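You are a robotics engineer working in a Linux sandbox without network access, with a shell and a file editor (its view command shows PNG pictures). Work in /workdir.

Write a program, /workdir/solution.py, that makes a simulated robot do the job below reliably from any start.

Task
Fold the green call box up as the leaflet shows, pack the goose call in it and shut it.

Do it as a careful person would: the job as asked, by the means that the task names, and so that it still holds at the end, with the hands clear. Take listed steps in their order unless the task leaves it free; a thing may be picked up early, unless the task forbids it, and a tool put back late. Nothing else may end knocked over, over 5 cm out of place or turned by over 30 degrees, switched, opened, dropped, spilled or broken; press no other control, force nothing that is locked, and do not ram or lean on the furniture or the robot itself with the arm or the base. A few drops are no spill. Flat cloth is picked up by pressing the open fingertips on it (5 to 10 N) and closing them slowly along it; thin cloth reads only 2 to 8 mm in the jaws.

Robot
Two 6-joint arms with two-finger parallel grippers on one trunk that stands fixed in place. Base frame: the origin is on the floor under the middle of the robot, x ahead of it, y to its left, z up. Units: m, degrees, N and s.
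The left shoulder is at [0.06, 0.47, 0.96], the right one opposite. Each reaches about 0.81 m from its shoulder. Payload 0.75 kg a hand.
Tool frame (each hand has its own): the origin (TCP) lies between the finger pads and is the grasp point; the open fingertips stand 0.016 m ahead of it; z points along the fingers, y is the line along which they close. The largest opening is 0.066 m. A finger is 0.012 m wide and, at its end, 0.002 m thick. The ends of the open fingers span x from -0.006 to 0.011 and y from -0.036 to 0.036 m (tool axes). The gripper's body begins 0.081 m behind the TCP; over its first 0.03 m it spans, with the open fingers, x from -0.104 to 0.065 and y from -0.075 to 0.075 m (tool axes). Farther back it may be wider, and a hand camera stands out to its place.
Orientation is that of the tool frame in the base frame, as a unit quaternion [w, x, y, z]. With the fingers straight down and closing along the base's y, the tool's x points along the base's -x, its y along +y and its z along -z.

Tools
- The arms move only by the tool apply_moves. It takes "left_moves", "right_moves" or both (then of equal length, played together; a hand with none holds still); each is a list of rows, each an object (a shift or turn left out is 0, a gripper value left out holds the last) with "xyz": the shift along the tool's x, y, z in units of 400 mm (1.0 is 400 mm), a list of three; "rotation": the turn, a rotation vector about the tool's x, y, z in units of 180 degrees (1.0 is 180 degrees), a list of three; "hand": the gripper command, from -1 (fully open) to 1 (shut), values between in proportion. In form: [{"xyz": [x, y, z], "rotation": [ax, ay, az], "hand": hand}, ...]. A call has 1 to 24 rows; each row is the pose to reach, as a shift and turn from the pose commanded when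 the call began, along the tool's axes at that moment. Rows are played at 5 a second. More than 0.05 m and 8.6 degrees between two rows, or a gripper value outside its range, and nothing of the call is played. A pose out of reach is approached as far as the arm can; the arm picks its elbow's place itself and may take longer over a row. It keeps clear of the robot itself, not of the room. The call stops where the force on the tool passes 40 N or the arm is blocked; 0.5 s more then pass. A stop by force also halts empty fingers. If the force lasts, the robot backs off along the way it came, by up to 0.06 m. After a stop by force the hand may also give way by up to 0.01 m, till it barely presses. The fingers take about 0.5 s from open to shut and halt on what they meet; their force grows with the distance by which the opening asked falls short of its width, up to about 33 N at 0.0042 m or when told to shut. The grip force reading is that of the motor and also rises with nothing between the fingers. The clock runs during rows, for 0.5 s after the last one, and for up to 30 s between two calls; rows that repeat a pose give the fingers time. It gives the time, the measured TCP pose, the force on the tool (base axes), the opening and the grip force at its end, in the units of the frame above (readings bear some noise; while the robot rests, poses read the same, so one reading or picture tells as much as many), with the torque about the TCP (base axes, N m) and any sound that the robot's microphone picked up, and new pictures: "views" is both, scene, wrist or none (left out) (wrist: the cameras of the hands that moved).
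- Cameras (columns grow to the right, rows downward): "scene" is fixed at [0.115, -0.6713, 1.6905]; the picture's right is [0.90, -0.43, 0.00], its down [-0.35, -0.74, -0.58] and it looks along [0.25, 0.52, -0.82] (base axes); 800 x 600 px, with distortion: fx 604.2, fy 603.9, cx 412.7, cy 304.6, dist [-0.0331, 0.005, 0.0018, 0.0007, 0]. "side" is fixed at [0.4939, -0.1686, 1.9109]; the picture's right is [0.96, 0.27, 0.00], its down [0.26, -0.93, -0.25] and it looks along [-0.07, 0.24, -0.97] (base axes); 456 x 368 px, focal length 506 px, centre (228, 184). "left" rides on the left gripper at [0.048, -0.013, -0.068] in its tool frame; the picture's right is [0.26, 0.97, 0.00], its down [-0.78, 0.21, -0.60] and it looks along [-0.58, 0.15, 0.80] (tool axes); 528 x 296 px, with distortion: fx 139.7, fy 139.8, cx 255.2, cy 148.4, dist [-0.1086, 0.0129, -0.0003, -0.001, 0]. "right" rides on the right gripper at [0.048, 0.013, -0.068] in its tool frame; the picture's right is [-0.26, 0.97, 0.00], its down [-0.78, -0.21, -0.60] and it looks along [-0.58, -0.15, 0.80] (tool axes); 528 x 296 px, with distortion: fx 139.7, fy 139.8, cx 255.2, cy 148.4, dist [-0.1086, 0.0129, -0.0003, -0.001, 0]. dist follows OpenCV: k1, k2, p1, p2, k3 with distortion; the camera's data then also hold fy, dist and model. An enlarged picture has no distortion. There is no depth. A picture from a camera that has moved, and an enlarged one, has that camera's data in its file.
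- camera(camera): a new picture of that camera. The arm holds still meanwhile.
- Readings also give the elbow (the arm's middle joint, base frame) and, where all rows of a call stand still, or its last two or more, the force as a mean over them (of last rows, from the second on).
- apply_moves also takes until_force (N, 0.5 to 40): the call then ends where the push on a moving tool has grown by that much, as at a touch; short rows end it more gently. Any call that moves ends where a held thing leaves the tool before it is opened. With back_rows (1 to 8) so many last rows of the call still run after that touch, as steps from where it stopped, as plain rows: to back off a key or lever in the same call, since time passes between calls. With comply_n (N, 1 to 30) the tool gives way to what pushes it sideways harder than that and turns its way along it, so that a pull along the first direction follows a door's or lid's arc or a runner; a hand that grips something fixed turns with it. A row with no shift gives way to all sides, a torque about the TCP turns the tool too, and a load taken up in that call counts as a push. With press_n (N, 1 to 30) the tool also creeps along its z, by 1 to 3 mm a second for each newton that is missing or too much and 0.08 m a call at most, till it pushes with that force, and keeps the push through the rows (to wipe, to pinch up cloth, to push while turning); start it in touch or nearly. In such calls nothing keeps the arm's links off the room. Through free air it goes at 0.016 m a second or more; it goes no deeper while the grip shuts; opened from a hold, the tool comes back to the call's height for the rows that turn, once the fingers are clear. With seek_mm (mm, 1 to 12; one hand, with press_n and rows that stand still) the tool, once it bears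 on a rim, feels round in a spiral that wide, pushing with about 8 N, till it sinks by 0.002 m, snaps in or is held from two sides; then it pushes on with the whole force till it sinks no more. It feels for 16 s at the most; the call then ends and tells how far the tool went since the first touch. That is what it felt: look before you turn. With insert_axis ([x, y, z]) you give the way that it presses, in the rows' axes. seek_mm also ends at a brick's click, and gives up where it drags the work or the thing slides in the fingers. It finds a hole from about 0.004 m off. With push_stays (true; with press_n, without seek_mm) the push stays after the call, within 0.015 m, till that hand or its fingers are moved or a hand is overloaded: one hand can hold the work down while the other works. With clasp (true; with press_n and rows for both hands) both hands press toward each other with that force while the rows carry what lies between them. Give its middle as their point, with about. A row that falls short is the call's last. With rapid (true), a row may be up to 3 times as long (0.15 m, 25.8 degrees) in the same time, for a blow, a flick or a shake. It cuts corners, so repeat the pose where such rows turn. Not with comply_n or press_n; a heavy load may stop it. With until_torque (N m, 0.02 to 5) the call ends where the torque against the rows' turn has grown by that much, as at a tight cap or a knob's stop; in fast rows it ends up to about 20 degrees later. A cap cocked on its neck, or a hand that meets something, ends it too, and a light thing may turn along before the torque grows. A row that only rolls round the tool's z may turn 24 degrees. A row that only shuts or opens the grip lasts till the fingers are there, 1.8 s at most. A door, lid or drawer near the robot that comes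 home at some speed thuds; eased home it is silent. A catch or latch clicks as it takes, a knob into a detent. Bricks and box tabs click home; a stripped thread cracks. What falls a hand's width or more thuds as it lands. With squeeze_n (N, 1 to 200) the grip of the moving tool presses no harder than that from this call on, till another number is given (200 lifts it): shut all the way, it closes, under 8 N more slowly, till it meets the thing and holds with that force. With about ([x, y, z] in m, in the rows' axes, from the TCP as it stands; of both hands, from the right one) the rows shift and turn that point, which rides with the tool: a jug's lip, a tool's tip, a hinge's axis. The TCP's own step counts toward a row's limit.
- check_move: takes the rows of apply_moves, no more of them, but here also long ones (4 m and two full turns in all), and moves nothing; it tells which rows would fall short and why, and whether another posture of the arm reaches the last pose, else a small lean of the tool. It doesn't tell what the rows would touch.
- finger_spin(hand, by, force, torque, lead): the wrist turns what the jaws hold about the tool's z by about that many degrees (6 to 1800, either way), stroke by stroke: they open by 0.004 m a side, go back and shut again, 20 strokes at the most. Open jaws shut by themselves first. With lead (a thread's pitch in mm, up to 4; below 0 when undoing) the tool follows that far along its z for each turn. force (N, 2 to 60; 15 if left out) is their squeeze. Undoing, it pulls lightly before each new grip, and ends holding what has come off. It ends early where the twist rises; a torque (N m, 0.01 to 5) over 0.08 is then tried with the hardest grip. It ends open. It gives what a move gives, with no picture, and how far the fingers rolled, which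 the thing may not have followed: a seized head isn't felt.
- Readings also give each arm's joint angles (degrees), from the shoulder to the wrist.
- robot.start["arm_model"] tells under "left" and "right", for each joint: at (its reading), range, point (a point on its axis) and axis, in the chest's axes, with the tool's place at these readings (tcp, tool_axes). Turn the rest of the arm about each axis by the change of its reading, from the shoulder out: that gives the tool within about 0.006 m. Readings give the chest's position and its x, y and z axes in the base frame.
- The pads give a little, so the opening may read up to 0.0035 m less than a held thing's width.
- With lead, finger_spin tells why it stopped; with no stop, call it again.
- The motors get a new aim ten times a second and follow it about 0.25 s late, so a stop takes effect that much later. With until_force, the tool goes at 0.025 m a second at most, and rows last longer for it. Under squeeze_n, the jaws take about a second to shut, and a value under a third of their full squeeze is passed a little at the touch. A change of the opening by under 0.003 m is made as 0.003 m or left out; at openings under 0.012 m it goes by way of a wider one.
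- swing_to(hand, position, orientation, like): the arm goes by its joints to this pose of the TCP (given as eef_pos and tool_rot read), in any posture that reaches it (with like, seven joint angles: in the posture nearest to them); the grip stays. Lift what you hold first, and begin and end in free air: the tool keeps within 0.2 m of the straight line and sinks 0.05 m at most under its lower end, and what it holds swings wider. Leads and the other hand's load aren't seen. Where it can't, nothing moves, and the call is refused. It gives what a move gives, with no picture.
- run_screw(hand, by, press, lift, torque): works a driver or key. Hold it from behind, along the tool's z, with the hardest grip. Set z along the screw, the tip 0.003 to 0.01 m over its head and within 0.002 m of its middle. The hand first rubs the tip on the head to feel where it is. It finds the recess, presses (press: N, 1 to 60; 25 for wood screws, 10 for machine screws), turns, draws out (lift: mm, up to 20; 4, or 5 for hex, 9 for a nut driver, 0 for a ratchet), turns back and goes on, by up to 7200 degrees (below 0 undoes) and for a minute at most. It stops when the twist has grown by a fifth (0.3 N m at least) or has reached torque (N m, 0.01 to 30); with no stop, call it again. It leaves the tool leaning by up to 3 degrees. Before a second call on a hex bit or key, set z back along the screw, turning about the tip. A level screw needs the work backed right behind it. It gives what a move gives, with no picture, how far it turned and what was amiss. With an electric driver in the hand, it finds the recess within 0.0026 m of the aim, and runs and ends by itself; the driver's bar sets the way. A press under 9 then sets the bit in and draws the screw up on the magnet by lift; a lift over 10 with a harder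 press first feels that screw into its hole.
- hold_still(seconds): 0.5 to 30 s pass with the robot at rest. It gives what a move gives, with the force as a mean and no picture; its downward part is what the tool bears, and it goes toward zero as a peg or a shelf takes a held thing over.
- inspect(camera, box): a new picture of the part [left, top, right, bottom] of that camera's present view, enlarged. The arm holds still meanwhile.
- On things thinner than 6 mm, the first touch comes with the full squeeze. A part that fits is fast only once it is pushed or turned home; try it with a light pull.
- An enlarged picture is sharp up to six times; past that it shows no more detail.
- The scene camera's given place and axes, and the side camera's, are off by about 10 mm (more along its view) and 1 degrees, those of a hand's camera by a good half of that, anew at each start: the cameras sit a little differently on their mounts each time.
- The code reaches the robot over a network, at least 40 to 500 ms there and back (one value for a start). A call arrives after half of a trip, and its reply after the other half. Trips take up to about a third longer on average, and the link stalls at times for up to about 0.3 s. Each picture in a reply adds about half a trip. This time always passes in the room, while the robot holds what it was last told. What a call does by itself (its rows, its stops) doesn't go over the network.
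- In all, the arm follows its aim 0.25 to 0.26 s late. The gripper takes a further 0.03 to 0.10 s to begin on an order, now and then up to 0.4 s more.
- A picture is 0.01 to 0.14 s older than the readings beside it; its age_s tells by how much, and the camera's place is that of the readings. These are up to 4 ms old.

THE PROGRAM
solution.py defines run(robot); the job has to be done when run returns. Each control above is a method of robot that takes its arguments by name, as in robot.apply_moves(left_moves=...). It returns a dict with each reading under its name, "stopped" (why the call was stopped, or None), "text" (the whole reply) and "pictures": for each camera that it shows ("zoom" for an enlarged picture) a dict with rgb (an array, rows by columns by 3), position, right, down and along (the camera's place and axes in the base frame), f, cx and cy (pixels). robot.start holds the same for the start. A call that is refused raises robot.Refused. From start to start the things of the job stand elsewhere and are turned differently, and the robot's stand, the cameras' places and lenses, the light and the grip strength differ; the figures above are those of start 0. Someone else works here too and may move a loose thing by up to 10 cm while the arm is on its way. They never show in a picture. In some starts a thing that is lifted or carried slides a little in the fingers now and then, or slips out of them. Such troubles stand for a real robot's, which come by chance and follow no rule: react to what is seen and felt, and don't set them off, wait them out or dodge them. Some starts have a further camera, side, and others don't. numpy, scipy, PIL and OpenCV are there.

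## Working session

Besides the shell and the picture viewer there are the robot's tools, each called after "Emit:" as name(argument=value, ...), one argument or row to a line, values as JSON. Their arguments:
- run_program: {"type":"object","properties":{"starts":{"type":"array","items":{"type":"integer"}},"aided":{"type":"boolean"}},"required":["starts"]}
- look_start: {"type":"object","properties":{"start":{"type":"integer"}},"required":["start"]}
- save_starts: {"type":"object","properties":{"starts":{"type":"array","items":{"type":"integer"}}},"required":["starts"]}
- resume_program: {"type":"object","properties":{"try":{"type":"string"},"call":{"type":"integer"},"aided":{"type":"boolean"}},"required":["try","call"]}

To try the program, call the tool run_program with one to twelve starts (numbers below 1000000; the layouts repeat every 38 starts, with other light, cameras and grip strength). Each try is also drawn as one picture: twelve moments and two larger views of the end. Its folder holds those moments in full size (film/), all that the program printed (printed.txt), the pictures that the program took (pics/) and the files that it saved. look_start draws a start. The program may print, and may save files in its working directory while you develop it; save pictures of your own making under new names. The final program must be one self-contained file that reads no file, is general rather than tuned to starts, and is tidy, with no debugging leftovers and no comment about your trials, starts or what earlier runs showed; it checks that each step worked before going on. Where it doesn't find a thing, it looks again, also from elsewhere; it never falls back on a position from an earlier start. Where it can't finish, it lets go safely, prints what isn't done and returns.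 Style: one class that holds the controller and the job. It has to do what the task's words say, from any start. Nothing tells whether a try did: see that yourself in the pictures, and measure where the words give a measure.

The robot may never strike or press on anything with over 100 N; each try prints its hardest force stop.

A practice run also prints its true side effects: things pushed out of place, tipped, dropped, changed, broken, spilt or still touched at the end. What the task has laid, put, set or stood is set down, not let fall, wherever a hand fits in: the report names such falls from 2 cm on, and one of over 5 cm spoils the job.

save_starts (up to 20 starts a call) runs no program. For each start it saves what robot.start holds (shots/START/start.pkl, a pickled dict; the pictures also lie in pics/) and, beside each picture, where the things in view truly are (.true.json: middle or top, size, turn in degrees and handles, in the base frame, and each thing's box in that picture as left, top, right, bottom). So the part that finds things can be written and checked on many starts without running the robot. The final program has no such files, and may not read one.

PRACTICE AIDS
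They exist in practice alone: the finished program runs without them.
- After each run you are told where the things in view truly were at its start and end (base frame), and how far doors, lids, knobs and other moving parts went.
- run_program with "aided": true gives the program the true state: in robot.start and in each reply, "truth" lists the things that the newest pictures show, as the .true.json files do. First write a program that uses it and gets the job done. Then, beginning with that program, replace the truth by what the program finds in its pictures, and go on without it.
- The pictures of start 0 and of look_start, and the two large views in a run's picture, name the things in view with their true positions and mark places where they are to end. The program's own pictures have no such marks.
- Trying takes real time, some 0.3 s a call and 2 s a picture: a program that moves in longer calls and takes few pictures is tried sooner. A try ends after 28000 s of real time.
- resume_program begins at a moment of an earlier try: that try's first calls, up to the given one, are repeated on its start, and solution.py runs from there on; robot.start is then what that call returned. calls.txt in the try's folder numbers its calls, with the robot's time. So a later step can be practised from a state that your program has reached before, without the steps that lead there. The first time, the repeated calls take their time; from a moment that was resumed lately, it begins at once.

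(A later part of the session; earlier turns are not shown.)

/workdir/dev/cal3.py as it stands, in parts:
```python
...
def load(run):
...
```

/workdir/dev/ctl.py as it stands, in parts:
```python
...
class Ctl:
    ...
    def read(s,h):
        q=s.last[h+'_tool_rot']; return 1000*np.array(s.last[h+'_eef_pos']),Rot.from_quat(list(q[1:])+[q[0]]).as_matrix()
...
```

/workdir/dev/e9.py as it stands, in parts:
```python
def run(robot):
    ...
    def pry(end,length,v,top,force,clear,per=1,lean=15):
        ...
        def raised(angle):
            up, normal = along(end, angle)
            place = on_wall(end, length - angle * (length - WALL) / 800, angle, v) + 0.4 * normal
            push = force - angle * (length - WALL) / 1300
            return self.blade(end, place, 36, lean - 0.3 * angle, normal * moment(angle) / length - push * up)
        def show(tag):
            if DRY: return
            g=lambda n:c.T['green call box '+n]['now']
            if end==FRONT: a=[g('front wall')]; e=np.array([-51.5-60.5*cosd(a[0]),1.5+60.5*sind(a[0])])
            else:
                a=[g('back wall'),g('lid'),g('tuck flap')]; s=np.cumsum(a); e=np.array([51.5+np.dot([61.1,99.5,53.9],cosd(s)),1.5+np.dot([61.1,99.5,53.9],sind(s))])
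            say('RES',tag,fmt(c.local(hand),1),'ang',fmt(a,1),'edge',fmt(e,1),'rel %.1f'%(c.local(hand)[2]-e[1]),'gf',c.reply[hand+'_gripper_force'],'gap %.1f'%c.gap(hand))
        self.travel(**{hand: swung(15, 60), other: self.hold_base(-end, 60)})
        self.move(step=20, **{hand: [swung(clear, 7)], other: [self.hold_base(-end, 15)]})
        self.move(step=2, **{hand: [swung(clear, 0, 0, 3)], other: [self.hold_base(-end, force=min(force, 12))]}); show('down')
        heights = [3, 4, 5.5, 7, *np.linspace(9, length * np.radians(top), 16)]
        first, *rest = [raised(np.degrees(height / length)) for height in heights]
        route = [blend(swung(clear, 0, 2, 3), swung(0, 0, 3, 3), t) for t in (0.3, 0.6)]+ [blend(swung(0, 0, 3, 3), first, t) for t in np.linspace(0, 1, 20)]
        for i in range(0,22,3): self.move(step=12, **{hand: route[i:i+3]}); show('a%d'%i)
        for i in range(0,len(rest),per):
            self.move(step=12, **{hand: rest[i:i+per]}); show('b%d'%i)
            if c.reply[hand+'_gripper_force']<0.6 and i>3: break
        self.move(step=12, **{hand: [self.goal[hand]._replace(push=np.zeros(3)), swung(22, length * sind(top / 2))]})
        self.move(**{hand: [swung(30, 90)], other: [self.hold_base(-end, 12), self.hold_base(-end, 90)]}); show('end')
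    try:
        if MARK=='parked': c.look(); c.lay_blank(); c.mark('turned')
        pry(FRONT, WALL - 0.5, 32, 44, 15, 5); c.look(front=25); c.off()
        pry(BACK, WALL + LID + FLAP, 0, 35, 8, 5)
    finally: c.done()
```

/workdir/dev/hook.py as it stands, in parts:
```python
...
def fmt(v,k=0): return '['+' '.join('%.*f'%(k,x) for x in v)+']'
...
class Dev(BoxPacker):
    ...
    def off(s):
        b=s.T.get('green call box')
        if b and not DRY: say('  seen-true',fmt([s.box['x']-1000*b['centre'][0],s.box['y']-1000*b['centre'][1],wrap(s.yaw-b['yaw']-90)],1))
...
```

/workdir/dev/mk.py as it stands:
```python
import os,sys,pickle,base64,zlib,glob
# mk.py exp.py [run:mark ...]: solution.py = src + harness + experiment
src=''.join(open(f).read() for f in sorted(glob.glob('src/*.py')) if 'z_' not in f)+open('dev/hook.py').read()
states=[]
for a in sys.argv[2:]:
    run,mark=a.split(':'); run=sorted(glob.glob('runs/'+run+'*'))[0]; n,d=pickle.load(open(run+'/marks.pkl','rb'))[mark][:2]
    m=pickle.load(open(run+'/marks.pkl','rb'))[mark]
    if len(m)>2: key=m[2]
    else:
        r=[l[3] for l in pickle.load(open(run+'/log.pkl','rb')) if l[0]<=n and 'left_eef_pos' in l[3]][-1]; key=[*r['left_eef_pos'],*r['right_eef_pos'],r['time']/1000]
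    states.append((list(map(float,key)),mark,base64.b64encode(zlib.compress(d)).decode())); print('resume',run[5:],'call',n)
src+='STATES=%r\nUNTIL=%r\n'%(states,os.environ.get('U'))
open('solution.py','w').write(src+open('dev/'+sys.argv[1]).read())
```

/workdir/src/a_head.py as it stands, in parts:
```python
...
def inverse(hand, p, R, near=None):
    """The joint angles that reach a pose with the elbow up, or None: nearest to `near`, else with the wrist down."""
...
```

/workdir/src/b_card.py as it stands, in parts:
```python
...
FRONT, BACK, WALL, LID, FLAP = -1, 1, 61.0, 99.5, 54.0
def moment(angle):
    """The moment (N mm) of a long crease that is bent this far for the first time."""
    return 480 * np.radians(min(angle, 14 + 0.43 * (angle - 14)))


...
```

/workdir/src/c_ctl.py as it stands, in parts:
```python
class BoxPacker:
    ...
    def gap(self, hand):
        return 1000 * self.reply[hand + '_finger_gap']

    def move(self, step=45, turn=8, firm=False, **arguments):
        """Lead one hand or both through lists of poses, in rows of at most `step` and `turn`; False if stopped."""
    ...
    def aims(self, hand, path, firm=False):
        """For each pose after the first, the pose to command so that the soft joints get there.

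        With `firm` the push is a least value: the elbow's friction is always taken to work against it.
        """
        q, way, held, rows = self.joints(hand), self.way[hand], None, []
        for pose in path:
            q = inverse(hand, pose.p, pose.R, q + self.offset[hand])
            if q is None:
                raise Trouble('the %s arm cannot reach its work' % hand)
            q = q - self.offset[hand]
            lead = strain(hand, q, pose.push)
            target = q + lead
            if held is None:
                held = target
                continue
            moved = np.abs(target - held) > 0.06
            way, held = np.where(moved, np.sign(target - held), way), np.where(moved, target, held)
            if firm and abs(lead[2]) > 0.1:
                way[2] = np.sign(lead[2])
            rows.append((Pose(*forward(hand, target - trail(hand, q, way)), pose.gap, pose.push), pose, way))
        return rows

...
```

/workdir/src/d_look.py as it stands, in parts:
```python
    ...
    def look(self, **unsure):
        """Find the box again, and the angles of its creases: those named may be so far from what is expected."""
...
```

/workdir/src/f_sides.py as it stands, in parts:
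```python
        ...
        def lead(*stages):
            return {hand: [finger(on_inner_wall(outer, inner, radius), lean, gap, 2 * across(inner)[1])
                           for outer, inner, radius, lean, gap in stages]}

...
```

Emit:
resume_program(
  try="055_start43",
  call=54,
  aided=true,
)

```text
start 43: the program ran to its end; ended at 160 s after 76 calls; force stops 0; side effects: none; picture: runs/056_start43/film.png
truly, at the start (base frame, m): green call box middle [0.363, 0.003, 0.741], turned -84.0 degrees; goose call middle [0.444, -0.218, 0.756], turned 47.0 degrees; green call box inside top [0.367, 0.003, 0.743], turned -84.0 degrees; green call box right inner wall middle [0.384, -0.192, 0.741], turned to -0.0 degrees (shut 90.0, open 0.0); green call box right wall top middle [0.381, -0.159, 0.741], turned to -0.0 degrees (shut 90.0, open 0.0); green call box right outer wall middle [0.377, -0.126, 0.741], turned to -0.0 degrees (shut 90.0, open 0.0); green call box right front ear middle [0.296, -0.123, 0.741], turned to -0.0 degrees (shut 90.0, open 0.0); green call box right back ear middle [0.456, -0.105, 0.741], turned to 0.0 degrees (shut 90.0, open 0.0); green call box right lid wing middle [0.536, -0.088, 0.741], turned to 0.0 degrees (shut 90.0, open 0.0); green call box left outer wall middle [0.349, 0.131, 0.742], turned to 0.0 degrees (shut 90.0, open 0.0); green call box front wall middle [0.282, -0.006, 0.741], turned to 0.0 degrees (shut 90.0, open 0.0); green call box left wall top middle [0.345, 0.164, 0.742], turned to -0.0 degrees (shut 90.0, open 0.0); green call box left front ear middle [0.27, 0.111, 0.741], turned to -0.0 degrees (shut 90.0, open 0.0); green call box back wall middle [0.445, 0.012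, 0.741], turned to -0.0 degrees (shut 90.0, open 0.0); green call box left inner wall middle [0.341, 0.197, 0.742], turned to -0.0 degrees (shut 90.0, open 0.0); green call box left back ear middle [0.43, 0.128, 0.741], turned to 0.0 degrees (shut 90.0, open 0.0)
truly, at the end (base frame, m): green call box middle [0.335, 0.051, 0.741], turned 4.0 degrees; goose call middle [0.575, -0.277, 0.756], turned 94.0 degrees; green call box inside top [0.335, 0.055, 0.743], turned 4.0 degrees; green call box tuck flap middle [0.319, 0.29, 0.742], turned to 0.6 degrees (shut 90.0, open 0.0); green call box front wall middle [0.341, -0.03, 0.742], turned to 0.1 degrees (shut 90.0, open 0.0); green call box back wall middle [0.33, 0.133, 0.742], turned to 0.7 degrees (shut 90.0, open 0.0); green call box right outer wall middle [0.464, 0.06, 0.742], turned to 0.0 degrees (shut 90.0, open 0.0); green call box right front ear middle [0.458, -0.021, 0.742], turned to 0.0 degrees (shut 90.0, open 0.0); green call box lid middle [0.324, 0.213, 0.742], turned to -1.1 degrees (shut 90.0, open 0.0); green call box right back ear middle [0.447, 0.139, 0.742], turned to 0.3 degrees (shut 90.0, open 0.0); green call box right wall top middle [0.498, 0.062, 0.742], turned to -0.0 degrees (shut 90.0, open 0.0); green call box left front ear middle [0.223, -0.037, 0.742], turned to 0.2 degrees (shut 90.0, open 0.0); green call box right lid wing middle [0.433, 0.221, 0.742], turned to 0.2 degrees (shut 90.0, open 0.0); green call box left outer wall middle [0.206, 0.043, 0.742], turned to 0.0 degrees (shut 90.0, open 0.0); green call box left back ear middle [0.213, 0.124, 0.742], turned to 0.2 degrees (shut 90.0, open 0.0); green call box right inner wall middle [0.531, 0.064, 0.742], turned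 to 0.0 degrees (shut 90.0, open 0.0)
truly, parts that move: green call box right inner wall turns from 90 (shut) to 0 (open) degrees: -0 at the start, -0 to 0.1 on the way, 0 at the end; green call box right wall top turns from 90 (shut) to 0 (open) degrees: -0 at the start, -0.1 to -0 on the way, -0 at the end; green call box right outer wall turns from 90 (shut) to 0 (open) degrees: -0 at the start, -0 to 0.1 on the way, 0 at the end; green call box right front ear turns from 90 (shut) to 0 (open) degrees: -0 at the start, -0.1 to -0 on the way, 0 at the end; green call box right back ear turns from 90 (shut) to 0 (open) degrees: 0 at the start, 0 to 0.3 on the way, 0.3 at the end; green call box right lid wing turns from 90 (shut) to 0 (open) degrees: 0 at the start, 0 to 0.2 on the way, 0.2 at the end; green call box left outer wall turns from 90 (shut) to 0 (open) degrees: 0 at the start, 0 to 0 on the way, 0 at the end; green call box front wall turns from 90 (shut) to 0 (open) degrees: 0 at the start, 0 to 11.6 on the way, 0.1 at the end
```

```bash
cd /workdir && d=$(ls -d runs/* | tail -1); echo $d; grep "RES\|==\|seen" $d/out.txt
```

```text
runs/056_start43
== turned call 77 t=98
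RES down [-117.9 35.3 1.3] ang [0.0] edge [-112.0 1.5] rel -0.2 gf 0.0 gap 35.9
RES a0 [-117.8 35.3 1.4] ang [0.0] edge [-112.0 1.5] rel -0.1 gf 1.7 gap 36.3
RES a3 [-113.0 33.1 2.3] ang [0.6] edge [-112.0 2.1] rel 0.2 gf 2.5 gap 36.6
RES a6 [-112.7 33.1 3.4] ang [1.6] edge [-112.0 3.2] rel 0.2 gf 4.0 gap 37.0
RES a9 [-112.4 33.1 4.3] ang [2.3] edge [-112.0 3.9] rel 0.3 gf 4.6 gap 37.4
RES a12 [-112.2 33.0 4.8] ang [2.8] edge [-111.9 4.5] rel 0.3 gf 5.4 gap 37.7
RES a15 [-111.9 33.2 5.4] ang [3.2] edge [-111.9 4.9] rel 0.5 gf 6.1 gap 37.7
RES a18 [-112.2 33.2 6.0] ang [4.0] edge [-111.9 5.7] rel 0.3 gf 6.8 gap 38.1
RES a21 [-112.1 33.3 6.5] ang [4.3] edge [-111.8 6.0] rel 0.4 gf 6.8 gap 38.1
RES b0 [-111.9 33.1 7.8] ang [5.6] edge [-111.7 7.4] rel 0.4 gf 7.2 gap 38.1
RES b1 [-111.9 33.1 8.4] ang [6.2] edge [-111.6 8.0] rel 0.4 gf 6.9 gap 38.1
RES b2 [-111.2 33.2 10.8] ang [8.2] edge [-111.4 10.1] rel 0.7 gf 6.5 gap 38.1
RES b3 [-111.4 33.4 11.8] ang [9.4] edge [-111.2 11.4] rel 0.4 gf 6.2 gap 37.7
RES b4 [-111.1 33.4 12.7] ang [10.2] edge [-111.0 12.2] rel 0.5 gf 6.9 gap 37.7
RES b5 [-111.1 33.5 13.5] ang [10.9] edge [-110.9 12.9] rel 0.6 gf 6.3 gap 37.7
RES b6 [-111.1 33.5 14.2] ang [11.6] edge [-110.8 13.7] rel 0.5 gf 5.0 gap 37.7
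RES b7 [-76.0 2.7 22.2] ang [0.0] edge [-112.0 1.5] rel 20.7 gf 0.0 gap 35.9
RES end [-143.4 65.6 93.2] ang [0.0] edge [-112.0 1.5] rel 91.7 gf 0.0 gap 35.9
  seen-true [1.4 1.1 0.5]
RES down [271.6 -2.1 1.2] ang [-0.0 0.0 -0.0] edge [266.0 1.5] rel -0.3 gf 0.1 gap 36.3
RES a0 [271.4 -2.1 1.2] ang [-0.0 0.0 -0.0] edge [266.0 1.5] rel -0.3 gf 0.6 gap 36.6
RES a3 [266.1 1.3 1.7] ang [0.0 0.0 -0.0] edge [266.0 1.5] rel 0.2 gf 2.2 gap 36.6
RES a6 [265.8 1.4 1.9] ang [0.1 0.0 -0.0] edge [266.0 1.9] rel -0.0 gf 2.6 gap 37.0
RES a9 [265.9 1.3 2.1] ang [0.1 0.0 -0.0] edge [266.0 1.9] rel 0.2 gf 2.4 gap 37.0
RES a12 [265.8 1.6 2.4] ang [0.2 0.1 -0.0] edge [266.0 2.5] rel -0.2 gf 2.6 gap 37.4
RES a15 [265.4 1.0 2.5] ang [0.2 0.1 -0.0] edge [266.0 2.5] rel -0.0 gf 4.5 gap 37.7
RES a18 [265.6 0.8 2.7] ang [0.2 0.1 -0.0] edge [266.0 2.5] rel 0.2 gf 3.9 gap 37.4
RES a21 [265.6 0.7 2.8] ang [0.2 0.2 -0.0] edge [266.0 2.8] rel 0.1 gf 3.3 gap 37.4
RES b0 [265.7 0.5 3.4] ang [0.3 0.3 -0.0] edge [266.0 3.4] rel -0.1 gf 3.4 gap 37.4
RES b1 [265.7 0.8 4.9] ang [0.5 0.5 -0.0] edge [266.0 4.7] rel 0.2 gf 2.5 gap 37.4
RES b2 [265.6 0.5 6.5] ang [0.7 0.8 -0.0] edge [265.9 6.3] rel 0.2 gf 3.3 gap 37.4
RES b3 [265.5 0.4 8.3] ang [1.0 1.1 -0.0] edge [265.9 8.2] rel 0.2 gf 3.0 gap 37.4
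RES b4 [265.4 0.2 16.6] ang [2.3 2.5 -0.0] edge [265.4 16.8] rel -0.1 gf 3.0 gap 37.4
RES b5 [264.3 -0.0 24.2] ang [3.2 3.8 0.6] edge [264.7 24.2] rel 0.0 gf 3.2 gap 37.4
RES b6 [263.4 0.2 32.6] ang [4.4 5.0 1.3] edge [263.5 32.4] rel 0.1 gf 3.1 gap 37.4
RES b7 [261.8 0.0 40.6] ang [5.4 6.3 2.0] edge [262.1 40.2] rel 0.4 gf 3.7 gap 37.4
RES b8 [260.2 0.1 48.5] ang [6.5 7.7 2.7] edge [260.2 48.5] rel 0.0 gf 3.0 gap 37.4
RES b9 [258.3 0.2 55.9] ang [7.5 8.9 3.2] edge [258.3 55.6] rel 0.3 gf 3.3 gap 37.4
RES b10 [255.7 0.2 63.4] ang [8.4 10.2 4.0] edge [256.0 62.9] rel 0.5 gf 2.9 gap 37.4
RES b11 [253.1 0.1 70.9] ang [9.3 11.7 4.8] edge [253.2 70.5] rel 0.4 gf 3.2 gap 37.4
RES b12 [250.0 0.1 77.8] ang [10.3 12.8 5.4] edge [250.5 77.2] rel 0.6 gf 2.9 gap 37.4
RES b13 [244.7 -1.1 86.3] ang [0.4 -1.3 0.6] edge [266.0 0.1] rel 86.3 gf 0.1 gap 36.3
RES end [297.1 -20.0 90.6] ang [0.7 -1.1 0.6] edge [266.0 1.7] rel 88.8 gf 0.1 gap 36.3
```

```bash
cd /workdir && python3 - <<'E'
s=open('dev/e9.py').read()
s=s.replace("normal * moment(angle) / length - push * up","normal * min(20*angle,290+2.4*angle) / length - push * up")
s=s.replace("pry(FRONT, WALL - 0.5, 32, 44, 15, 5)","pry(FRONT, WALL - 0.5, 32, 40, 19, 5,2)").replace("35, 8, 5)","35, 12, 5,2)")
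s=s.replace("range(0,22,3): self.move(step=12, **{hand: route[i:i+3]})","range(0,22,11): self.move(step=12, **{hand: route[i:i+11]})")
s=s.replace("'gap %.1f'%c.gap(hand))","'F',fmt(c.reply[hand+'_wrist_force']),fmt(c.reply[other+'_wrist_force']),'box',c.T['green call box']['centre'])")
open('dev/e9.py','w').write(s)
E
python3 dev/mk.py e9.py 056_start43:turned && python3 dev/dry.py 5
```

```text
resume 056_start43 call 77
time 41 calls 21
```

Emit:
resume_program(
  try="056_start43",
  call=77,
  aided=true,
)

```text
start 43: the program ran to its end; ended at 148 s after 32 calls; force stops 0; side effects: none; picture: runs/057_start43/film.png
truly, at the start (base frame, m): green call box middle [0.363, 0.003, 0.741], turned -84.0 degrees; goose call middle [0.444, -0.218, 0.756], turned 47.0 degrees; green call box inside top [0.367, 0.003, 0.743], turned -84.0 degrees; green call box right inner wall middle [0.384, -0.192, 0.741], turned to -0.0 degrees (shut 90.0, open 0.0); green call box right wall top middle [0.381, -0.159, 0.741], turned to -0.0 degrees (shut 90.0, open 0.0); green call box right outer wall middle [0.377, -0.126, 0.741], turned to -0.0 degrees (shut 90.0, open 0.0); green call box right front ear middle [0.296, -0.123, 0.741], turned to -0.0 degrees (shut 90.0, open 0.0); green call box right back ear middle [0.456, -0.105, 0.741], turned to 0.0 degrees (shut 90.0, open 0.0); green call box right lid wing middle [0.536, -0.088, 0.741], turned to 0.0 degrees (shut 90.0, open 0.0); green call box left outer wall middle [0.349, 0.131, 0.742], turned to 0.0 degrees (shut 90.0, open 0.0); green call box front wall middle [0.282, -0.006, 0.741], turned to 0.0 degrees (shut 90.0, open 0.0); green call box left wall top middle [0.345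, 0.164, 0.742], turned to -0.0 degrees (shut 90.0, open 0.0); green call box left front ear middle [0.27, 0.111, 0.741], turned to -0.0 degrees (shut 90.0, open 0.0); green call box back wall middle [0.445, 0.012, 0.741], turned to -0.0 degrees (shut 90.0, open 0.0); green call box left inner wall middle [0.341, 0.197, 0.742], turned to -0.0 degrees (shut 90.0, open 0.0); green call box left back ear middle [0.43, 0.128, 0.741], turned to 0.0 degrees (shut 90.0, open 0.0)
truly, at the end (base frame, m): green call box middle [0.335, 0.051, 0.742], turned 4.0 degrees; goose call middle [0.575, -0.277, 0.756], turned 94.0 degrees; green call box inside top [0.335, 0.055, 0.743], turned 4.0 degrees; green call box tuck flap middle [0.319, 0.288, 0.76], turned to 0.3 degrees (shut 90.0, open 0.0); green call box front wall middle [0.34, -0.031, 0.742], turned to 0.1 degrees (shut 90.0, open 0.0); green call box back wall middle [0.329, 0.133, 0.742], turned to -0.0 degrees (shut 90.0, open 0.0); green call box right outer wall middle [0.464, 0.059, 0.742], turned to 0.0 degrees (shut 90.0, open 0.0); green call box right front ear middle [0.457, -0.022, 0.742], turned to 0.0 degrees (shut 90.0, open 0.0); green call box lid middle [0.324, 0.212, 0.749], turned to 8.4 degrees (shut 90.0, open 0.0); green call box right back ear middle [0.447, 0.139, 0.742], turned to 0.3 degrees (shut 90.0, open 0.0); green call box right wall top middle [0.497, 0.061, 0.742], turned to -0.0 degrees (shut 90.0, open 0.0); green call box right lid wing middle [0.433, 0.219, 0.749], turned to 0.2 degrees (shut 90.0, open 0.0); green call box left front ear middle [0.223, -0.037, 0.742], turned to 0.2 degrees (shut 90.0, open 0.0); green call box left outer wall middle [0.206, 0.043, 0.742],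 turned to 0.1 degrees (shut 90.0, open 0.0); green call box left back ear middle [0.212, 0.124, 0.742], turned to 0.2 degrees (shut 90.0, open 0.0); green call box right inner wall middle [0.53, 0.063, 0.742], turned to 0.0 degrees (shut 90.0, open 0.0)
truly, parts that move: green call box right inner wall turns from 90 (shut) to 0 (open) degrees: -0 at the start, -0 to 0.1 on the way, 0 at the end; green call box right wall top turns from 90 (shut) to 0 (open) degrees: -0 at the start, -0.1 to -0 on the way, -0 at the end; green call box right outer wall turns from 90 (shut) to 0 (open) degrees: -0 at the start, -0 to 0.1 on the way, 0 at the end; green call box right front ear turns from 90 (shut) to 0 (open) degrees: -0 at the start, -0.1 to -0 on the way, 0 at the end; green call box right back ear turns from 90 (shut) to 0 (open) degrees: 0 at the start, 0 to 0.3 on the way, 0.3 at the end; green call box right lid wing turns from 90 (shut) to 0 (open) degrees: 0 at the start, 0 to 0.2 on the way, 0.2 at the end; green call box left outer wall turns from 90 (shut) to 0 (open) degrees: 0 at the start, 0 to 0.1 on the way, 0.1 at the end; green call box front wall turns from 90 (shut) to 0 (open) degrees: 0 at the start, 0 to 10.4 on the way, 0.1 at the end
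```

```bash
cd /workdir && d=$(ls -d runs/* | tail -1); echo $d; grep "RES\|==\|seen\|stopped" $d/out.txt | cut -c1-200
```

```text
runs/057_start43
RES down [-118.1 35.8 1.4] ang [0.0] edge [-112.0 1.5] rel -0.1 gf 1.6 F [-0 -2 15] [-8 9 27] box [0.333, 0.05, 0.741]
RES a0 [-112.3 32.3 3.6] ang [1.3] edge [-112.0 2.9] rel 0.8 gf 3.8 F [-3 -13 -5] [-8 10 27] box [0.333, 0.05, 0.741]
RES a11 [-111.2 32.3 7.2] ang [4.4] edge [-111.8 6.1] rel 1.0 gf 9.7 F [2 -17 -6] [-8 10 28] box [0.334, 0.05, 0.741]
RES b0 [-111.3 32.5 8.6] ang [5.9] edge [-111.7 7.7] rel 0.8 gf 8.2 F [0 -19 -8] [-8 10 29] box [0.334, 0.05, 0.741]
RES b2 [-110.6 32.7 13.4] ang [10.4] edge [-111.0 12.4] rel 0.9 gf 8.9 F [-0 -19 -7] [-9 10 28] box [0.334, 0.05, 0.741]
RES b4 [-64.4 -4.7 25.6] ang [0.1] edge [-112.0 1.6] rel 24.0 gf 0.0 F [-8 -10 2] [-8 10 26] box [0.334, 0.05, 0.741]
RES end [-143.7 66.5 93.1] ang [0.1] edge [-112.0 1.6] rel 91.5 gf 0.1 F [2 1 -8] [0 0 -8] box [0.334, 0.05, 0.742]
  seen-true [1.3 1.5 0.3]
RES down [271.9 -2.0 1.0] ang [0.0 0.0 -0.0] edge [266.0 1.5] rel -0.5 gf 1.0 F [-0 4 18] [-4 -8 27] box [0.334, 0.05, 0.741]
RES a0 [265.4 3.1 1.6] ang [0.0 0.0 -0.0] edge [266.0 1.5] rel 0.1 gf 1.9 F [-3 5 -6] [-2 -6 28] box [0.334, 0.051, 0.741]
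RES a11 [264.5 2.6 2.3] ang [0.2 0.0 -0.0] edge [266.0 2.2] rel 0.1 gf 4.9 F [0 8 -10] [-9 -14 27] box [0.334, 0.051, 0.741]
RES b0 [264.6 2.4 4.4] ang [0.4 0.4 -0.0] edge [266.0 4.1] rel 0.4 gf 5.3 F [-2 9 -11] [-9 -13 26] box [0.334, 0.051, 0.741]
RES b2 [264.7 2.4 8.1] ang [0.9 1.2 -0.0] edge [265.9 8.1] rel 0.1 gf 4.5 F [-3 11 -11] [-9 -14 28] box [0.334, 0.051, 0.741]
RES b4 [263.4 2.2 25.1] ang [2.9 4.4 1.0] edge [264.6 25.0] rel 0.1 gf 4.2 F [-3 10 -10] [-9 -13 27] box [0.334, 0.051, 0.741]
RES b6 [260.8 2.4 40.3] ang [4.4 7.3 2.9] edge [262.0 40.0] rel 0.3 gf 4.7 F [-4 10 -8] [-8 -13 28] box [0.335, 0.051, 0.741]
RES b8 [256.8 2.4 55.9] ang [6.0 10.3 4.8] edge [258.1 55.2] rel 0.7 gf 4.2 F [-3 9 -8] [-8 -12 27] box [0.335, 0.051, 0.741]
RES b10 [251.4 2.2 70.9] ang [7.3 13.7 7.1] edge [252.5 70.3] rel 0.6 gf 4.5 F [-4 10 -7] [-7 -12 27] box [0.335, 0.051, 0.741]
RES b12 [244.1 2.1 85.8] ang [8.1 18.4 8.1] edge [245.4 85.1] rel 0.7 gf 4.2 F [-3 11 -6] [-9 -12 27] box [0.335, 0.051, 0.741]
RES b14 [235.0 2.0 100.5] ang [7.9 25.3 8.1] edge [235.8 100.0] rel 0.6 gf 2.9 F [-2 7 -5] [-7 -12 27] box [0.335, 0.051, 0.741]
RES b16 [223.8 2.3 114.4] ang [7.9 32.0 8.1] edge [224.4 113.8] rel 0.6 gf 2.2 F [-2 4 -6] [-8 -12 27] box [0.335, 0.051, 0.741]
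RES b18 [219.0 2.2 120.3] ang [8.7 33.6 8.1] edge [219.8 119.2] rel 1.1 gf 1.4 F [-1 4 -6] [-7 -11 27] box [0.335, 0.051, 0.741]
RES end [297.4 -20.7 90.7] ang [-0.0 8.4 0.3] edge [264.3 24.2] rel 66.5 gf 0.0 F [1 -2 -8] [0 0 -8] box [0.335, 0.051, 0.742]
```

```bash
cd /workdir && cat > /tmp/q.py <<'E'
exec(open('/workdir/dev/lib.py').read())
np.set_printoptions(precision=2,suppress=True,linewidth=200)
for run,a,b in (('056',26,44),('057',2,9)):
  run=sorted(glob.glob('runs/'+run+'*'))[0]; L=pickle.load(open(run+'/log.pkl','rb')); h='right'
  for n,name,k,r,cmd,goal,x in L:
    if a<=n<=b and 'left_eef_pos' in r:
        q=np.delete(np.array(r[h+'_joint angles']),2); c=inverse(h,*cmd[h],q)
        g=inverse(h,goal[h][0],goal[h][1],q)-x['offset'][h]
        print(n,'q',q,'cmd-q',c-q,'goal-q',g-q,'F',np.array(r[h+'_wrist_force']),r[h+'_gripper_force'])
E
python3 /tmp/q.py; cat dev/lib.py | head -12
```

```text
import glob,pickle,json,time,sys,os
exec(''.join(open(f).read() for f in sorted(glob.glob('/workdir/src/*.py')) if 'z_' not in f))
np.set_printoptions(precision=1,suppress=True,linewidth=200)
def draw(view,rgb,box,k=2,crop=True):
    im=cv2.resize(np.asarray(rgb)[...,::-1].copy(),None,fx=k,fy=k,interpolation=cv2.INTER_CUBIC)
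    P,_,N=folded(box); px=project(view,seen_side(view,P,N)); q=(px+.5)*k-.5
    for i in range(len(RIMS)): cv2.polylines(im,[np.round(16*q[OWNER==i]).astype(np.int32)],True,(255,0,255),1,cv2.LINE_AA,4)
    i,p,_,_=edges(view,box,2)
    for u in (p+.5)*k-.5: cv2.circle(im,tuple(np.round(u).astype(int)),1,(0,255,255),-1)
    if crop:
        lo=np.clip(q.min(0)-25,0,None).astype(int); hi=np.clip(q.max(0)+25,lo+20,None).astype(int); im=im[lo[1]:hi[1],lo[0]:hi[0]]
    return im
```

```bash
cd /workdir && sed -i "s/(('056',26,44),('057',2,9))/(('056',80,98),('057',79,86))/" /tmp/q.py && python3 /tmp/q.py
```

```text
80 q [48.1 44.3 82.4 16.3 45.4 30.5] cmd-q [-0.05  0.55 -0.23  0.32 -0.27 -0.24] goal-q [-0.15  0.3  -0.34  0.09 -0.19  0.01] F [-7.7 -9.8 14.5] 0.0
81 q [48.  44.3 82.5 16.5 45.4 30.3] cmd-q [ 2.    0.56 -0.31  0.44 -0.21 -0.04] goal-q [ 0.77  0.3  -0.44 -0.11 -0.19  0.21] F [-1.  -9.3 15.2] 1.7
82 q [48.5 44.5 81.7 16.5 45.9 30.5] cmd-q [ 1.95 -1.7  -0.82  0.42 -0.12  0.47] goal-q [ 0.31  0.09  0.24 -0.31 -0.51  0.22] F [ 0.5 -7.  -6.7] 2.5
83 q [48.5 44.5 81.5 16.4 46.3 30.7] cmd-q [ 2.41 -1.87 -0.91  0.51 -0.44  0.48] goal-q [ 0.35  0.08  0.33 -0.41 -0.72  0.23] F [ 4.  -3.8 -5.1] 4.0
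84 q [48.6 44.5 81.3 16.1 46.5 31.1] cmd-q [ 2.76 -2.03 -0.99  0.79 -0.55  0.28] goal-q [ 0.29  0.08  0.41 -0.31 -0.73  0.03] F [ 2.2 -7.6 -5.4] 4.6
85 q [48.7 44.5 81.2 15.8 46.6 31.4] cmd-q [ 3.11 -2.19 -1.18  1.07 -0.56  0.18] goal-q [ 0.23  0.07  0.4  -0.2  -0.64 -0.07] F [ 4.3 -6.7 -7.4] 5.4
86 q [48.7 44.4 81.2 15.8 46.7 31.4] cmd-q [ 3.57 -2.25 -1.47  1.06 -0.57  0.38] goal-q [ 0.28  0.16  0.28 -0.4  -0.55  0.13] F [ -0.3 -13.9  -6.7] 6.1
87 q [48.8 44.4 81.  15.5 46.9 32. ] cmd-q [ 3.92 -2.41 -1.56  1.35 -0.68 -0.02] goal-q [ 0.22  0.15  0.36 -0.29 -0.56 -0.27] F [ -0.9 -16.1  -6.2] 6.8
88 q [48.8 44.4 81.  15.4 47.  32.1] cmd-q [ 4.07 -2.46 -1.65  1.44 -0.76 -0.05] goal-q [ 0.23  0.15  0.33 -0.26 -0.6  -0.3 ] F [  0.3 -15.7  -8.1] 6.8
89 q [49.  44.3 80.7 14.7 47.5 32.3] cmd-q [ 3.96 -2.35 -1.6   1.14 -0.85  0.17] goal-q [ 0.12  0.24  0.37  0.04 -0.69 -0.08] F [ -1.7 -16.8  -6.9] 7.2
90 q [49.2 44.3 80.5 14.  47.7 32.8] cmd-q [ 3.9  -2.33 -1.79  1.25 -0.44  0.28] goal-q [ 0.06  0.23  0.18  0.14 -0.27  0.03] F [ -0.5 -16.1  -7.8] 6.9
91 q [49.2 44.3 80.  13.8 48.5 33. ] cmd-q [ 4.04 -2.31 -1.69  0.87 -0.62  0.68] goal-q [ 0.19  0.24  0.27 -0.24 -0.44  0.43] F [ -1.1 -15.7  -7.4] 6.5
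92 q [49.5 44.3 79.7 12.9 49.  34. ] cmd-q [ 3.93 -2.25 -1.94  1.02 -0.28  0.47] goal-q [ 0.08  0.25 -0.   -0.1  -0.08  0.22] F [  1.2 -12.3  -7.3] 6.2
93 q [49.7 44.7 78.6 12.  50.3 34.9] cmd-q [ 3.97 -0.64 -1.58  1.01 -0.5   0.51] goal-q [ 0.12 -0.1   0.35 -0.11 -0.29  0.26] F [ -9.6 -26.1   2.9] 6.9
94 q [49.9 45.  77.6 11.  51.7 35.8] cmd-q [ 4.02 -0.82 -1.35  1.14 -0.8   0.53] goal-q [ 0.17 -0.32  0.57  0.02 -0.58  0.28] F [ -8.  -25.    2.1] 6.3
95 q [50.2 45.1 77.3 10.2 52.  36.8] cmd-q [ 3.96 -0.74 -1.85  1.1   0.03  0.4 ] goal-q [ 0.12 -0.31  0.04 -0.02  0.26  0.15] F [ -6.5 -22.9   0.2] 5.0
96 q [55.1 45.1 75.5 10.4 53.  37.9] cmd-q [-0.69 -0.53 -0.89  0.09  0.18  0.15] goal-q [-4.52 -0.17  0.97 -1.03  0.42 -0.1 ] F [-8.3 -9.   0.7] 0.0
97 q [45.2 42.  81.8 15.4 48.1 31.8] cmd-q [-0.16 -2.06  0.11  0.6  -0.42 -0.56] goal-q [-0.04  0.01  0.18  0.3  -0.32 -0.31] F [12.1 11.3 -6.3] 0.0
98 q [43.7 35.1 79.7 13.9 56.5 34.1] cmd-q [ 0.03 -1.75 -1.18 -0.24  0.29  0.37] goal-q [ 0.15  0.28  0.05  0.06 -0.11  0.12] F [ 1.2  1.  -7.2] 0.0
79 q [47.9 43.7 82.2 16.5 46.3 30.6] cmd-q [ 0.15 -0.1  -0.2  -0.02 -0.42 -0.04] goal-q [ 0.05  0.08 -0.13 -0.32 -0.32  0.21] F [1.  1.7 5.1] 0.2
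80 q [47.9 44.4 82.3 16.7 45.6 30.3] cmd-q [ 0.15  0.45 -0.13 -0.08 -0.47 -0.04] goal-q [ 0.05  0.2  -0.24 -0.31 -0.39  0.21] F [-0.5 -1.5 15.4] 1.6
81 q [48.8 44.4 81.6 15.8 46.2 31.6] cmd-q [ 2.83 -1.96 -1.31  1.26 -0.34 -0.29] goal-q [ 0.08  0.18  0.15  0.06 -0.49 -0.54] F [ -2.6 -13.   -4.6] 3.8
82 q [48.9 44.3 80.9 15.5 47.2 31.8] cmd-q [ 4.97 -2.56 -1.81  1.73 -1.11  0.25] goal-q [ 0.13  0.25  0.43 -0.36 -0.8  -0.  ] F [  2. -17.  -6.] 9.7
83 q [49.2 44.3 80.5 14.3 47.8 32.6] cmd-q [ 4.91 -2.58 -2.07  1.35 -0.7   0.48] goal-q [ 0.06  0.23  0.18 -0.16 -0.37  0.23] F [  0.2 -18.9  -8.1] 8.2
84 q [49.5 44.3 79.4 13.1 49.5 34. ] cmd-q [ 4.97 -2.56 -1.96  1.24 -0.95  0.47] goal-q [ 0.08  0.25  0.3  -0.3  -0.58  0.22] F [ -0.1 -18.8  -7.3] 8.9
85 q [55.8 44.3 76.8 12.9 50.5 36. ] cmd-q [-0.83 -0.53 -0.73 -0.11 -0.04  0.12] goal-q [-5.79  0.36  1.55 -1.69  0.37 -0.13] F [-7.9 -9.5  2. ] 0.0
86 q [45.  42.1 82.2 15.8 47.5 31.2] cmd-q [ 0.04 -1.95 -0.27  0.26 -0.05 -0.05] goal-q [ 0.16  0.13 -0.2  -0.04  0.05  0.2 ] F [11.1 11.8 -7.2] 0.0
```

```bash
cd /workdir && grep -n "firm" src/*.py && python3 - <<'E'
def sub(f,a,b,n=1):
    s=open(f).read(); assert s.count(a)>=1,(f,a); open(f,'w').write(s.replace(a,b) if n==0 else s.replace(a,b,n))
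sub('src/c_ctl.py','''            if firm and abs(lead[2]) > 0.1:
                way[2] = np.sign(lead[2])
''','''            if firm:
                way[1:3] = np.where(np.abs(lead) > 0.1, np.sign(lead), way)[1:3]
''')
sub('src/c_ctl.py',"the elbow's friction is always taken to work against it","the friction of shoulder and elbow is taken to work against it")
s=open('dev/e9.py').read()
s=s.replace("lean - 0.3 * angle","lean - (0.3 if end==BACK else 0) * angle").replace("self.move(step=12, **{hand: rest[i:i+per]})","self.move(step=12, firm=True, **{hand: rest[i:i+per]})")
s=s.replace("32, 40, 19, 5,2)","32, 38, 18, 5,2)").replace("; c.look(front=25); c.off()","").replace("        pry(BACK, WALL + LID + FLAP, 0, 35, 12, 5,2)\n","")
open('dev/e9.py','w').write(s)
E
python3 dev/mk.py e9.py 056_start43:turned && python3 dev/dry.py 5
```

```text
src/c_ctl.py:59:    def move(self, step=45, turn=8, firm=False, **arguments):
src/c_ctl.py:70:        return self.play({h: self.aims(h, path, firm) for h, path in paths.items()}, **arguments)
src/c_ctl.py:72:    def aims(self, hand, path, firm=False):
src/c_ctl.py:75:        With `firm` the push is a least value: the elbow's friction is always taken to work against it.
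src/c_ctl.py:90:            if firm and abs(lead[2]) > 0.1:
resume 056_start43 call 77
time 19 calls 10
```

Emit:
resume_program(
  try="056_start43",
  call=77,
  aided=true,
)

```text
start 43: the program ran to its end; ended at 121 s after 13 calls; force stops 0; side effects: none; picture: runs/058_start43/film.png
truly, at the start (base frame, m): green call box middle [0.363, 0.003, 0.741], turned -84.0 degrees; goose call middle [0.444, -0.218, 0.756], turned 47.0 degrees; green call box inside top [0.367, 0.003, 0.743], turned -84.0 degrees; green call box right inner wall middle [0.384, -0.192, 0.741], turned to -0.0 degrees (shut 90.0, open 0.0); green call box right wall top middle [0.381, -0.159, 0.741], turned to -0.0 degrees (shut 90.0, open 0.0); green call box right outer wall middle [0.377, -0.126, 0.741], turned to -0.0 degrees (shut 90.0, open 0.0); green call box right front ear middle [0.296, -0.123, 0.741], turned to -0.0 degrees (shut 90.0, open 0.0); green call box right back ear middle [0.456, -0.105, 0.741], turned to 0.0 degrees (shut 90.0, open 0.0); green call box right lid wing middle [0.536, -0.088, 0.741], turned to 0.0 degrees (shut 90.0, open 0.0); green call box left outer wall middle [0.349, 0.131, 0.742], turned to 0.0 degrees (shut 90.0, open 0.0); green call box front wall middle [0.282, -0.006, 0.741], turned to 0.0 degrees (shut 90.0, open 0.0); green call box left wall top middle [0.345, 0.164, 0.742], turned to -0.0 degrees (shut 90.0, open 0.0); green call box left front ear middle [0.27, 0.111, 0.741], turned to -0.0 degrees (shut 90.0, open 0.0); green call box back wall middle [0.445, 0.012, 0.741], turned to -0.0 degrees (shut 90.0, open 0.0); green call box left inner wall middle [0.341, 0.197, 0.742], turned to -0.0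 degrees (shut 90.0, open 0.0); green call box left back ear middle [0.43, 0.128, 0.741], turned to 0.0 degrees (shut 90.0, open 0.0)
truly, at the end (base frame, m): green call box middle [0.335, 0.051, 0.742], turned 4.0 degrees; goose call middle [0.575, -0.277, 0.756], turned 94.0 degrees; green call box inside top [0.335, 0.054, 0.743], turned 4.0 degrees; green call box back wall middle [0.329, 0.132, 0.741], turned to 0.0 degrees (shut 90.0, open 0.0); green call box right front ear middle [0.458, -0.021, 0.744], turned to 0.0 degrees (shut 90.0, open 0.0); green call box front wall middle [0.341, -0.031, 0.744], turned to 4.3 degrees (shut 90.0, open 0.0); green call box right back ear middle [0.446, 0.14, 0.742], turned to 0.3 degrees (shut 90.0, open 0.0); green call box right outer wall middle [0.464, 0.06, 0.742], turned to 0.0 degrees (shut 90.0, open 0.0); green call box lid middle [0.323, 0.213, 0.742], turned to 0.0 degrees (shut 90.0, open 0.0); green call box right wall top middle [0.497, 0.063, 0.742], turned to -0.0 degrees (shut 90.0, open 0.0); green call box left back ear middle [0.212, 0.122, 0.742], turned to 0.2 degrees (shut 90.0, open 0.0); green call box left outer wall middle [0.206, 0.041, 0.742], turned to 0.0 degrees (shut 90.0, open 0.0); green call box right lid wing middle [0.432, 0.221, 0.742], turned to 0.2 degrees (shut 90.0, open 0.0); green call box left front ear middle [0.224, -0.039, 0.744], turned to 0.2 degrees (shut 90.0, open 0.0); green call box right inner wall middle [0.53, 0.065, 0.742], turned to 0.0 degrees (shut 90.0, open 0.0); green call box left wall top middle [0.173, 0.038, 0.742], turned to 0.0 degrees (shut 90.0, open 0.0)
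truly, parts that move: green call box right inner wall turns from 90 (shut) to 0 (open) degrees: -0 at the start, -0 to 0.1 on the way, 0 at the end; green call box right wall top turns from 90 (shut) to 0 (open) degrees: -0 at the start, -0 to -0 on the way, -0 at the end; green call box right outer wall turns from 90 (shut) to 0 (open) degrees: -0 at the start, -0 to -0 on the way, 0 at the end; green call box right front ear turns from 90 (shut) to 0 (open) degrees: -0 at the start, -0 to -0 on the way, 0 at the end; green call box right back ear turns from 90 (shut) to 0 (open) degrees: 0 at the start, 0 to 0.3 on the way, 0.3 at the end; green call box right lid wing turns from 90 (shut) to 0 (open) degrees: 0 at the start, 0 to 0.2 on the way, 0.2 at the end; green call box left outer wall turns from 90 (shut) to 0 (open) degrees: 0 at the start, 0 to 0 on the way, 0 at the end; green call box front wall turns from 90 (shut) to 0 (open) degrees: 0 at the start, 0 to 19.3 on the way, 4.3 at the end
```

```bash
cd /workdir && d=$(ls -d runs/* | tail -1); echo $d; grep "RES\|==\|seen\|stopped" $d/out.txt | cut -c1-200; sed -i "s/(('056',80,98),('057',79,86))/(('058',80,95),)/" /tmp/q.py && python3 /tmp/q.py
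```

```text
runs/058_start43
RES down [-118.2 35.5 1.4] ang [0.0] edge [-112.0 1.5] rel -0.1 gf 1.0 F [-9 -11 15] [-4 8 26] box [0.334, 0.05, 0.741]
RES a0 [-112.5 31.0 3.5] ang [1.9] edge [-112.0 3.5] rel 0.0 gf 5.0 F [-4 -15 -4] [-5 9 27] box [0.334, 0.05, 0.741]
RES a11 [-110.9 32.4 6.3] ang [4.2] edge [-111.8 5.9] rel 0.3 gf 10.7 F [5 -13 -7] [-9 11 27] box [0.335, 0.05, 0.741]
RES b0 [-110.8 32.2 7.2] ang [5.1] edge [-111.8 6.9] rel 0.3 gf 8.8 F [2 -16 -10] [-9 11 27] box [0.335, 0.05, 0.741]
RES b2 [-110.7 32.2 9.2] ang [7.1] edge [-111.5 9.0] rel 0.2 gf 8.1 F [3 -16 -10] [-9 12 27] box [0.335, 0.051, 0.741]
RES b4 [-109.9 32.3 13.8] ang [11.5] edge [-110.8 13.6] rel 0.2 gf 8.3 F [3 -15 -11] [-8 12 28] box [0.335, 0.051, 0.741]
RES b6 [-108.9 32.5 18.2] ang [15.6] edge [-109.8 17.8] rel 0.4 gf 8.4 F [3 -15 -10] [-9 12 27] box [0.335, 0.051, 0.741]
RES b8 [-107.7 32.4 21.9] ang [19.3] edge [-108.6 21.5] rel 0.4 gf 8.6 F [3 -15 -8] [-8 11 27] box [0.335, 0.051, 0.741]
RES b10 [-71.9 4.8 35.0] ang [4.3] edge [-111.8 6.0] rel 29.0 gf 0.0 F [1 4 -7] [-6 9 23] box [0.335, 0.051, 0.741]
RES end [-143.4 65.7 93.5] ang [4.3] edge [-111.8 6.0] rel 87.4 gf 0.1 F [1 1 -7] [-0 0 -7] box [0.335, 0.051, 0.742]
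80 q [48.  44.2 82.5 16.3 45.3 30.7] cmd-q [ 0.05  0.65 -0.33  0.32 -0.17 -0.44] goal-q [-0.05  0.4  -0.44  0.09 -0.09 -0.19] F [ -9.2 -10.8  14.7] 1.0
81 q [48.7 44.2 82.1 16.5 45.9 30.5] cmd-q [ 2.72 -1.86 -1.48  1.01 -0.88 -0.18] goal-q [ 0.07  0.26 -0.04 -0.15 -0.55  0.07] F [ -4.4 -15.1  -3.9] 5.0
82 q [48.8 44.1 81.6 16.4 46.1 30.7] cmd-q [ 4.57 -2.62 -1.72  1.89 -1.31  0.19] goal-q [-0.03  0.15  0.46 -0.1  -0.56 -0.06] F [  4.9 -13.3  -6.8] 10.7
83 q [48.8 44.1 81.5 16.3 46.5 30.4] cmd-q [ 4.59 -2.89 -1.65  1.32 -0.93  0.62] goal-q [-0.02 -0.12  0.54 -0.08 -0.67  0.37] F [  1.5 -16.5  -9.6] 8.8
84 q [48.8 43.9 81.4 16.3 46.8 30.4] cmd-q [ 4.65 -3.05 -1.64  1.21 -0.81  0.82] goal-q [ 0.01 -0.29  0.55 -0.21 -0.55  0.57] F [  2.7 -15.7 -10.3] 8.1
85 q [48.8 43.5 81.2 16.2 47.5 30.9] cmd-q [ 4.77 -3.04 -1.63  1.19 -1.    0.58] goal-q [ 0.07 -0.28  0.58 -0.27 -0.72  0.33] F [  2.8 -15.3 -11.2] 8.3
86 q [48.9 43.1 80.9 16.  48.1 31.4] cmd-q [ 4.83 -2.98 -1.59  1.27 -1.06  0.38] goal-q [ 0.04 -0.22  0.64 -0.23 -0.76  0.13] F [  3.  -15.2 -10.4] 8.4
87 q [48.9 42.7 80.8 16.  48.3 31.7] cmd-q [ 4.94 -2.71 -1.75  1.08 -0.68  0.41] goal-q [ 0.14 -0.12  0.42 -0.4  -0.39  0.16] F [  3.4 -14.9  -8.3] 8.6
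88 q [53.6 42.1 79.4 16.5 48.7 32.4] cmd-q [ 0.35 -2.18 -0.66  0.37 -0.48  0.07] goal-q [-4.43  0.23  1.42 -1.08 -0.19 -0.18] F [ 0.8  4.1 -7. ] 0.0
89 q [45.2 42.6 82.4 15.8 47.1 31.2] cmd-q [-0.16 -0.45 -0.46  0.29  0.24 -0.09] goal-q [-0.04 -0.26 -0.39 -0.01  0.34  0.16] F [3.4 3.3 3. ] 0.1
90 q [43.7 35.2 79.5 13.8 56.6 34.2] cmd-q [ 0.03 -1.85 -0.98 -0.14  0.19  0.27] goal-q [ 0.15  0.18  0.25  0.16 -0.21  0.02] F [ 1.   1.2 -6.9] 0.1
```

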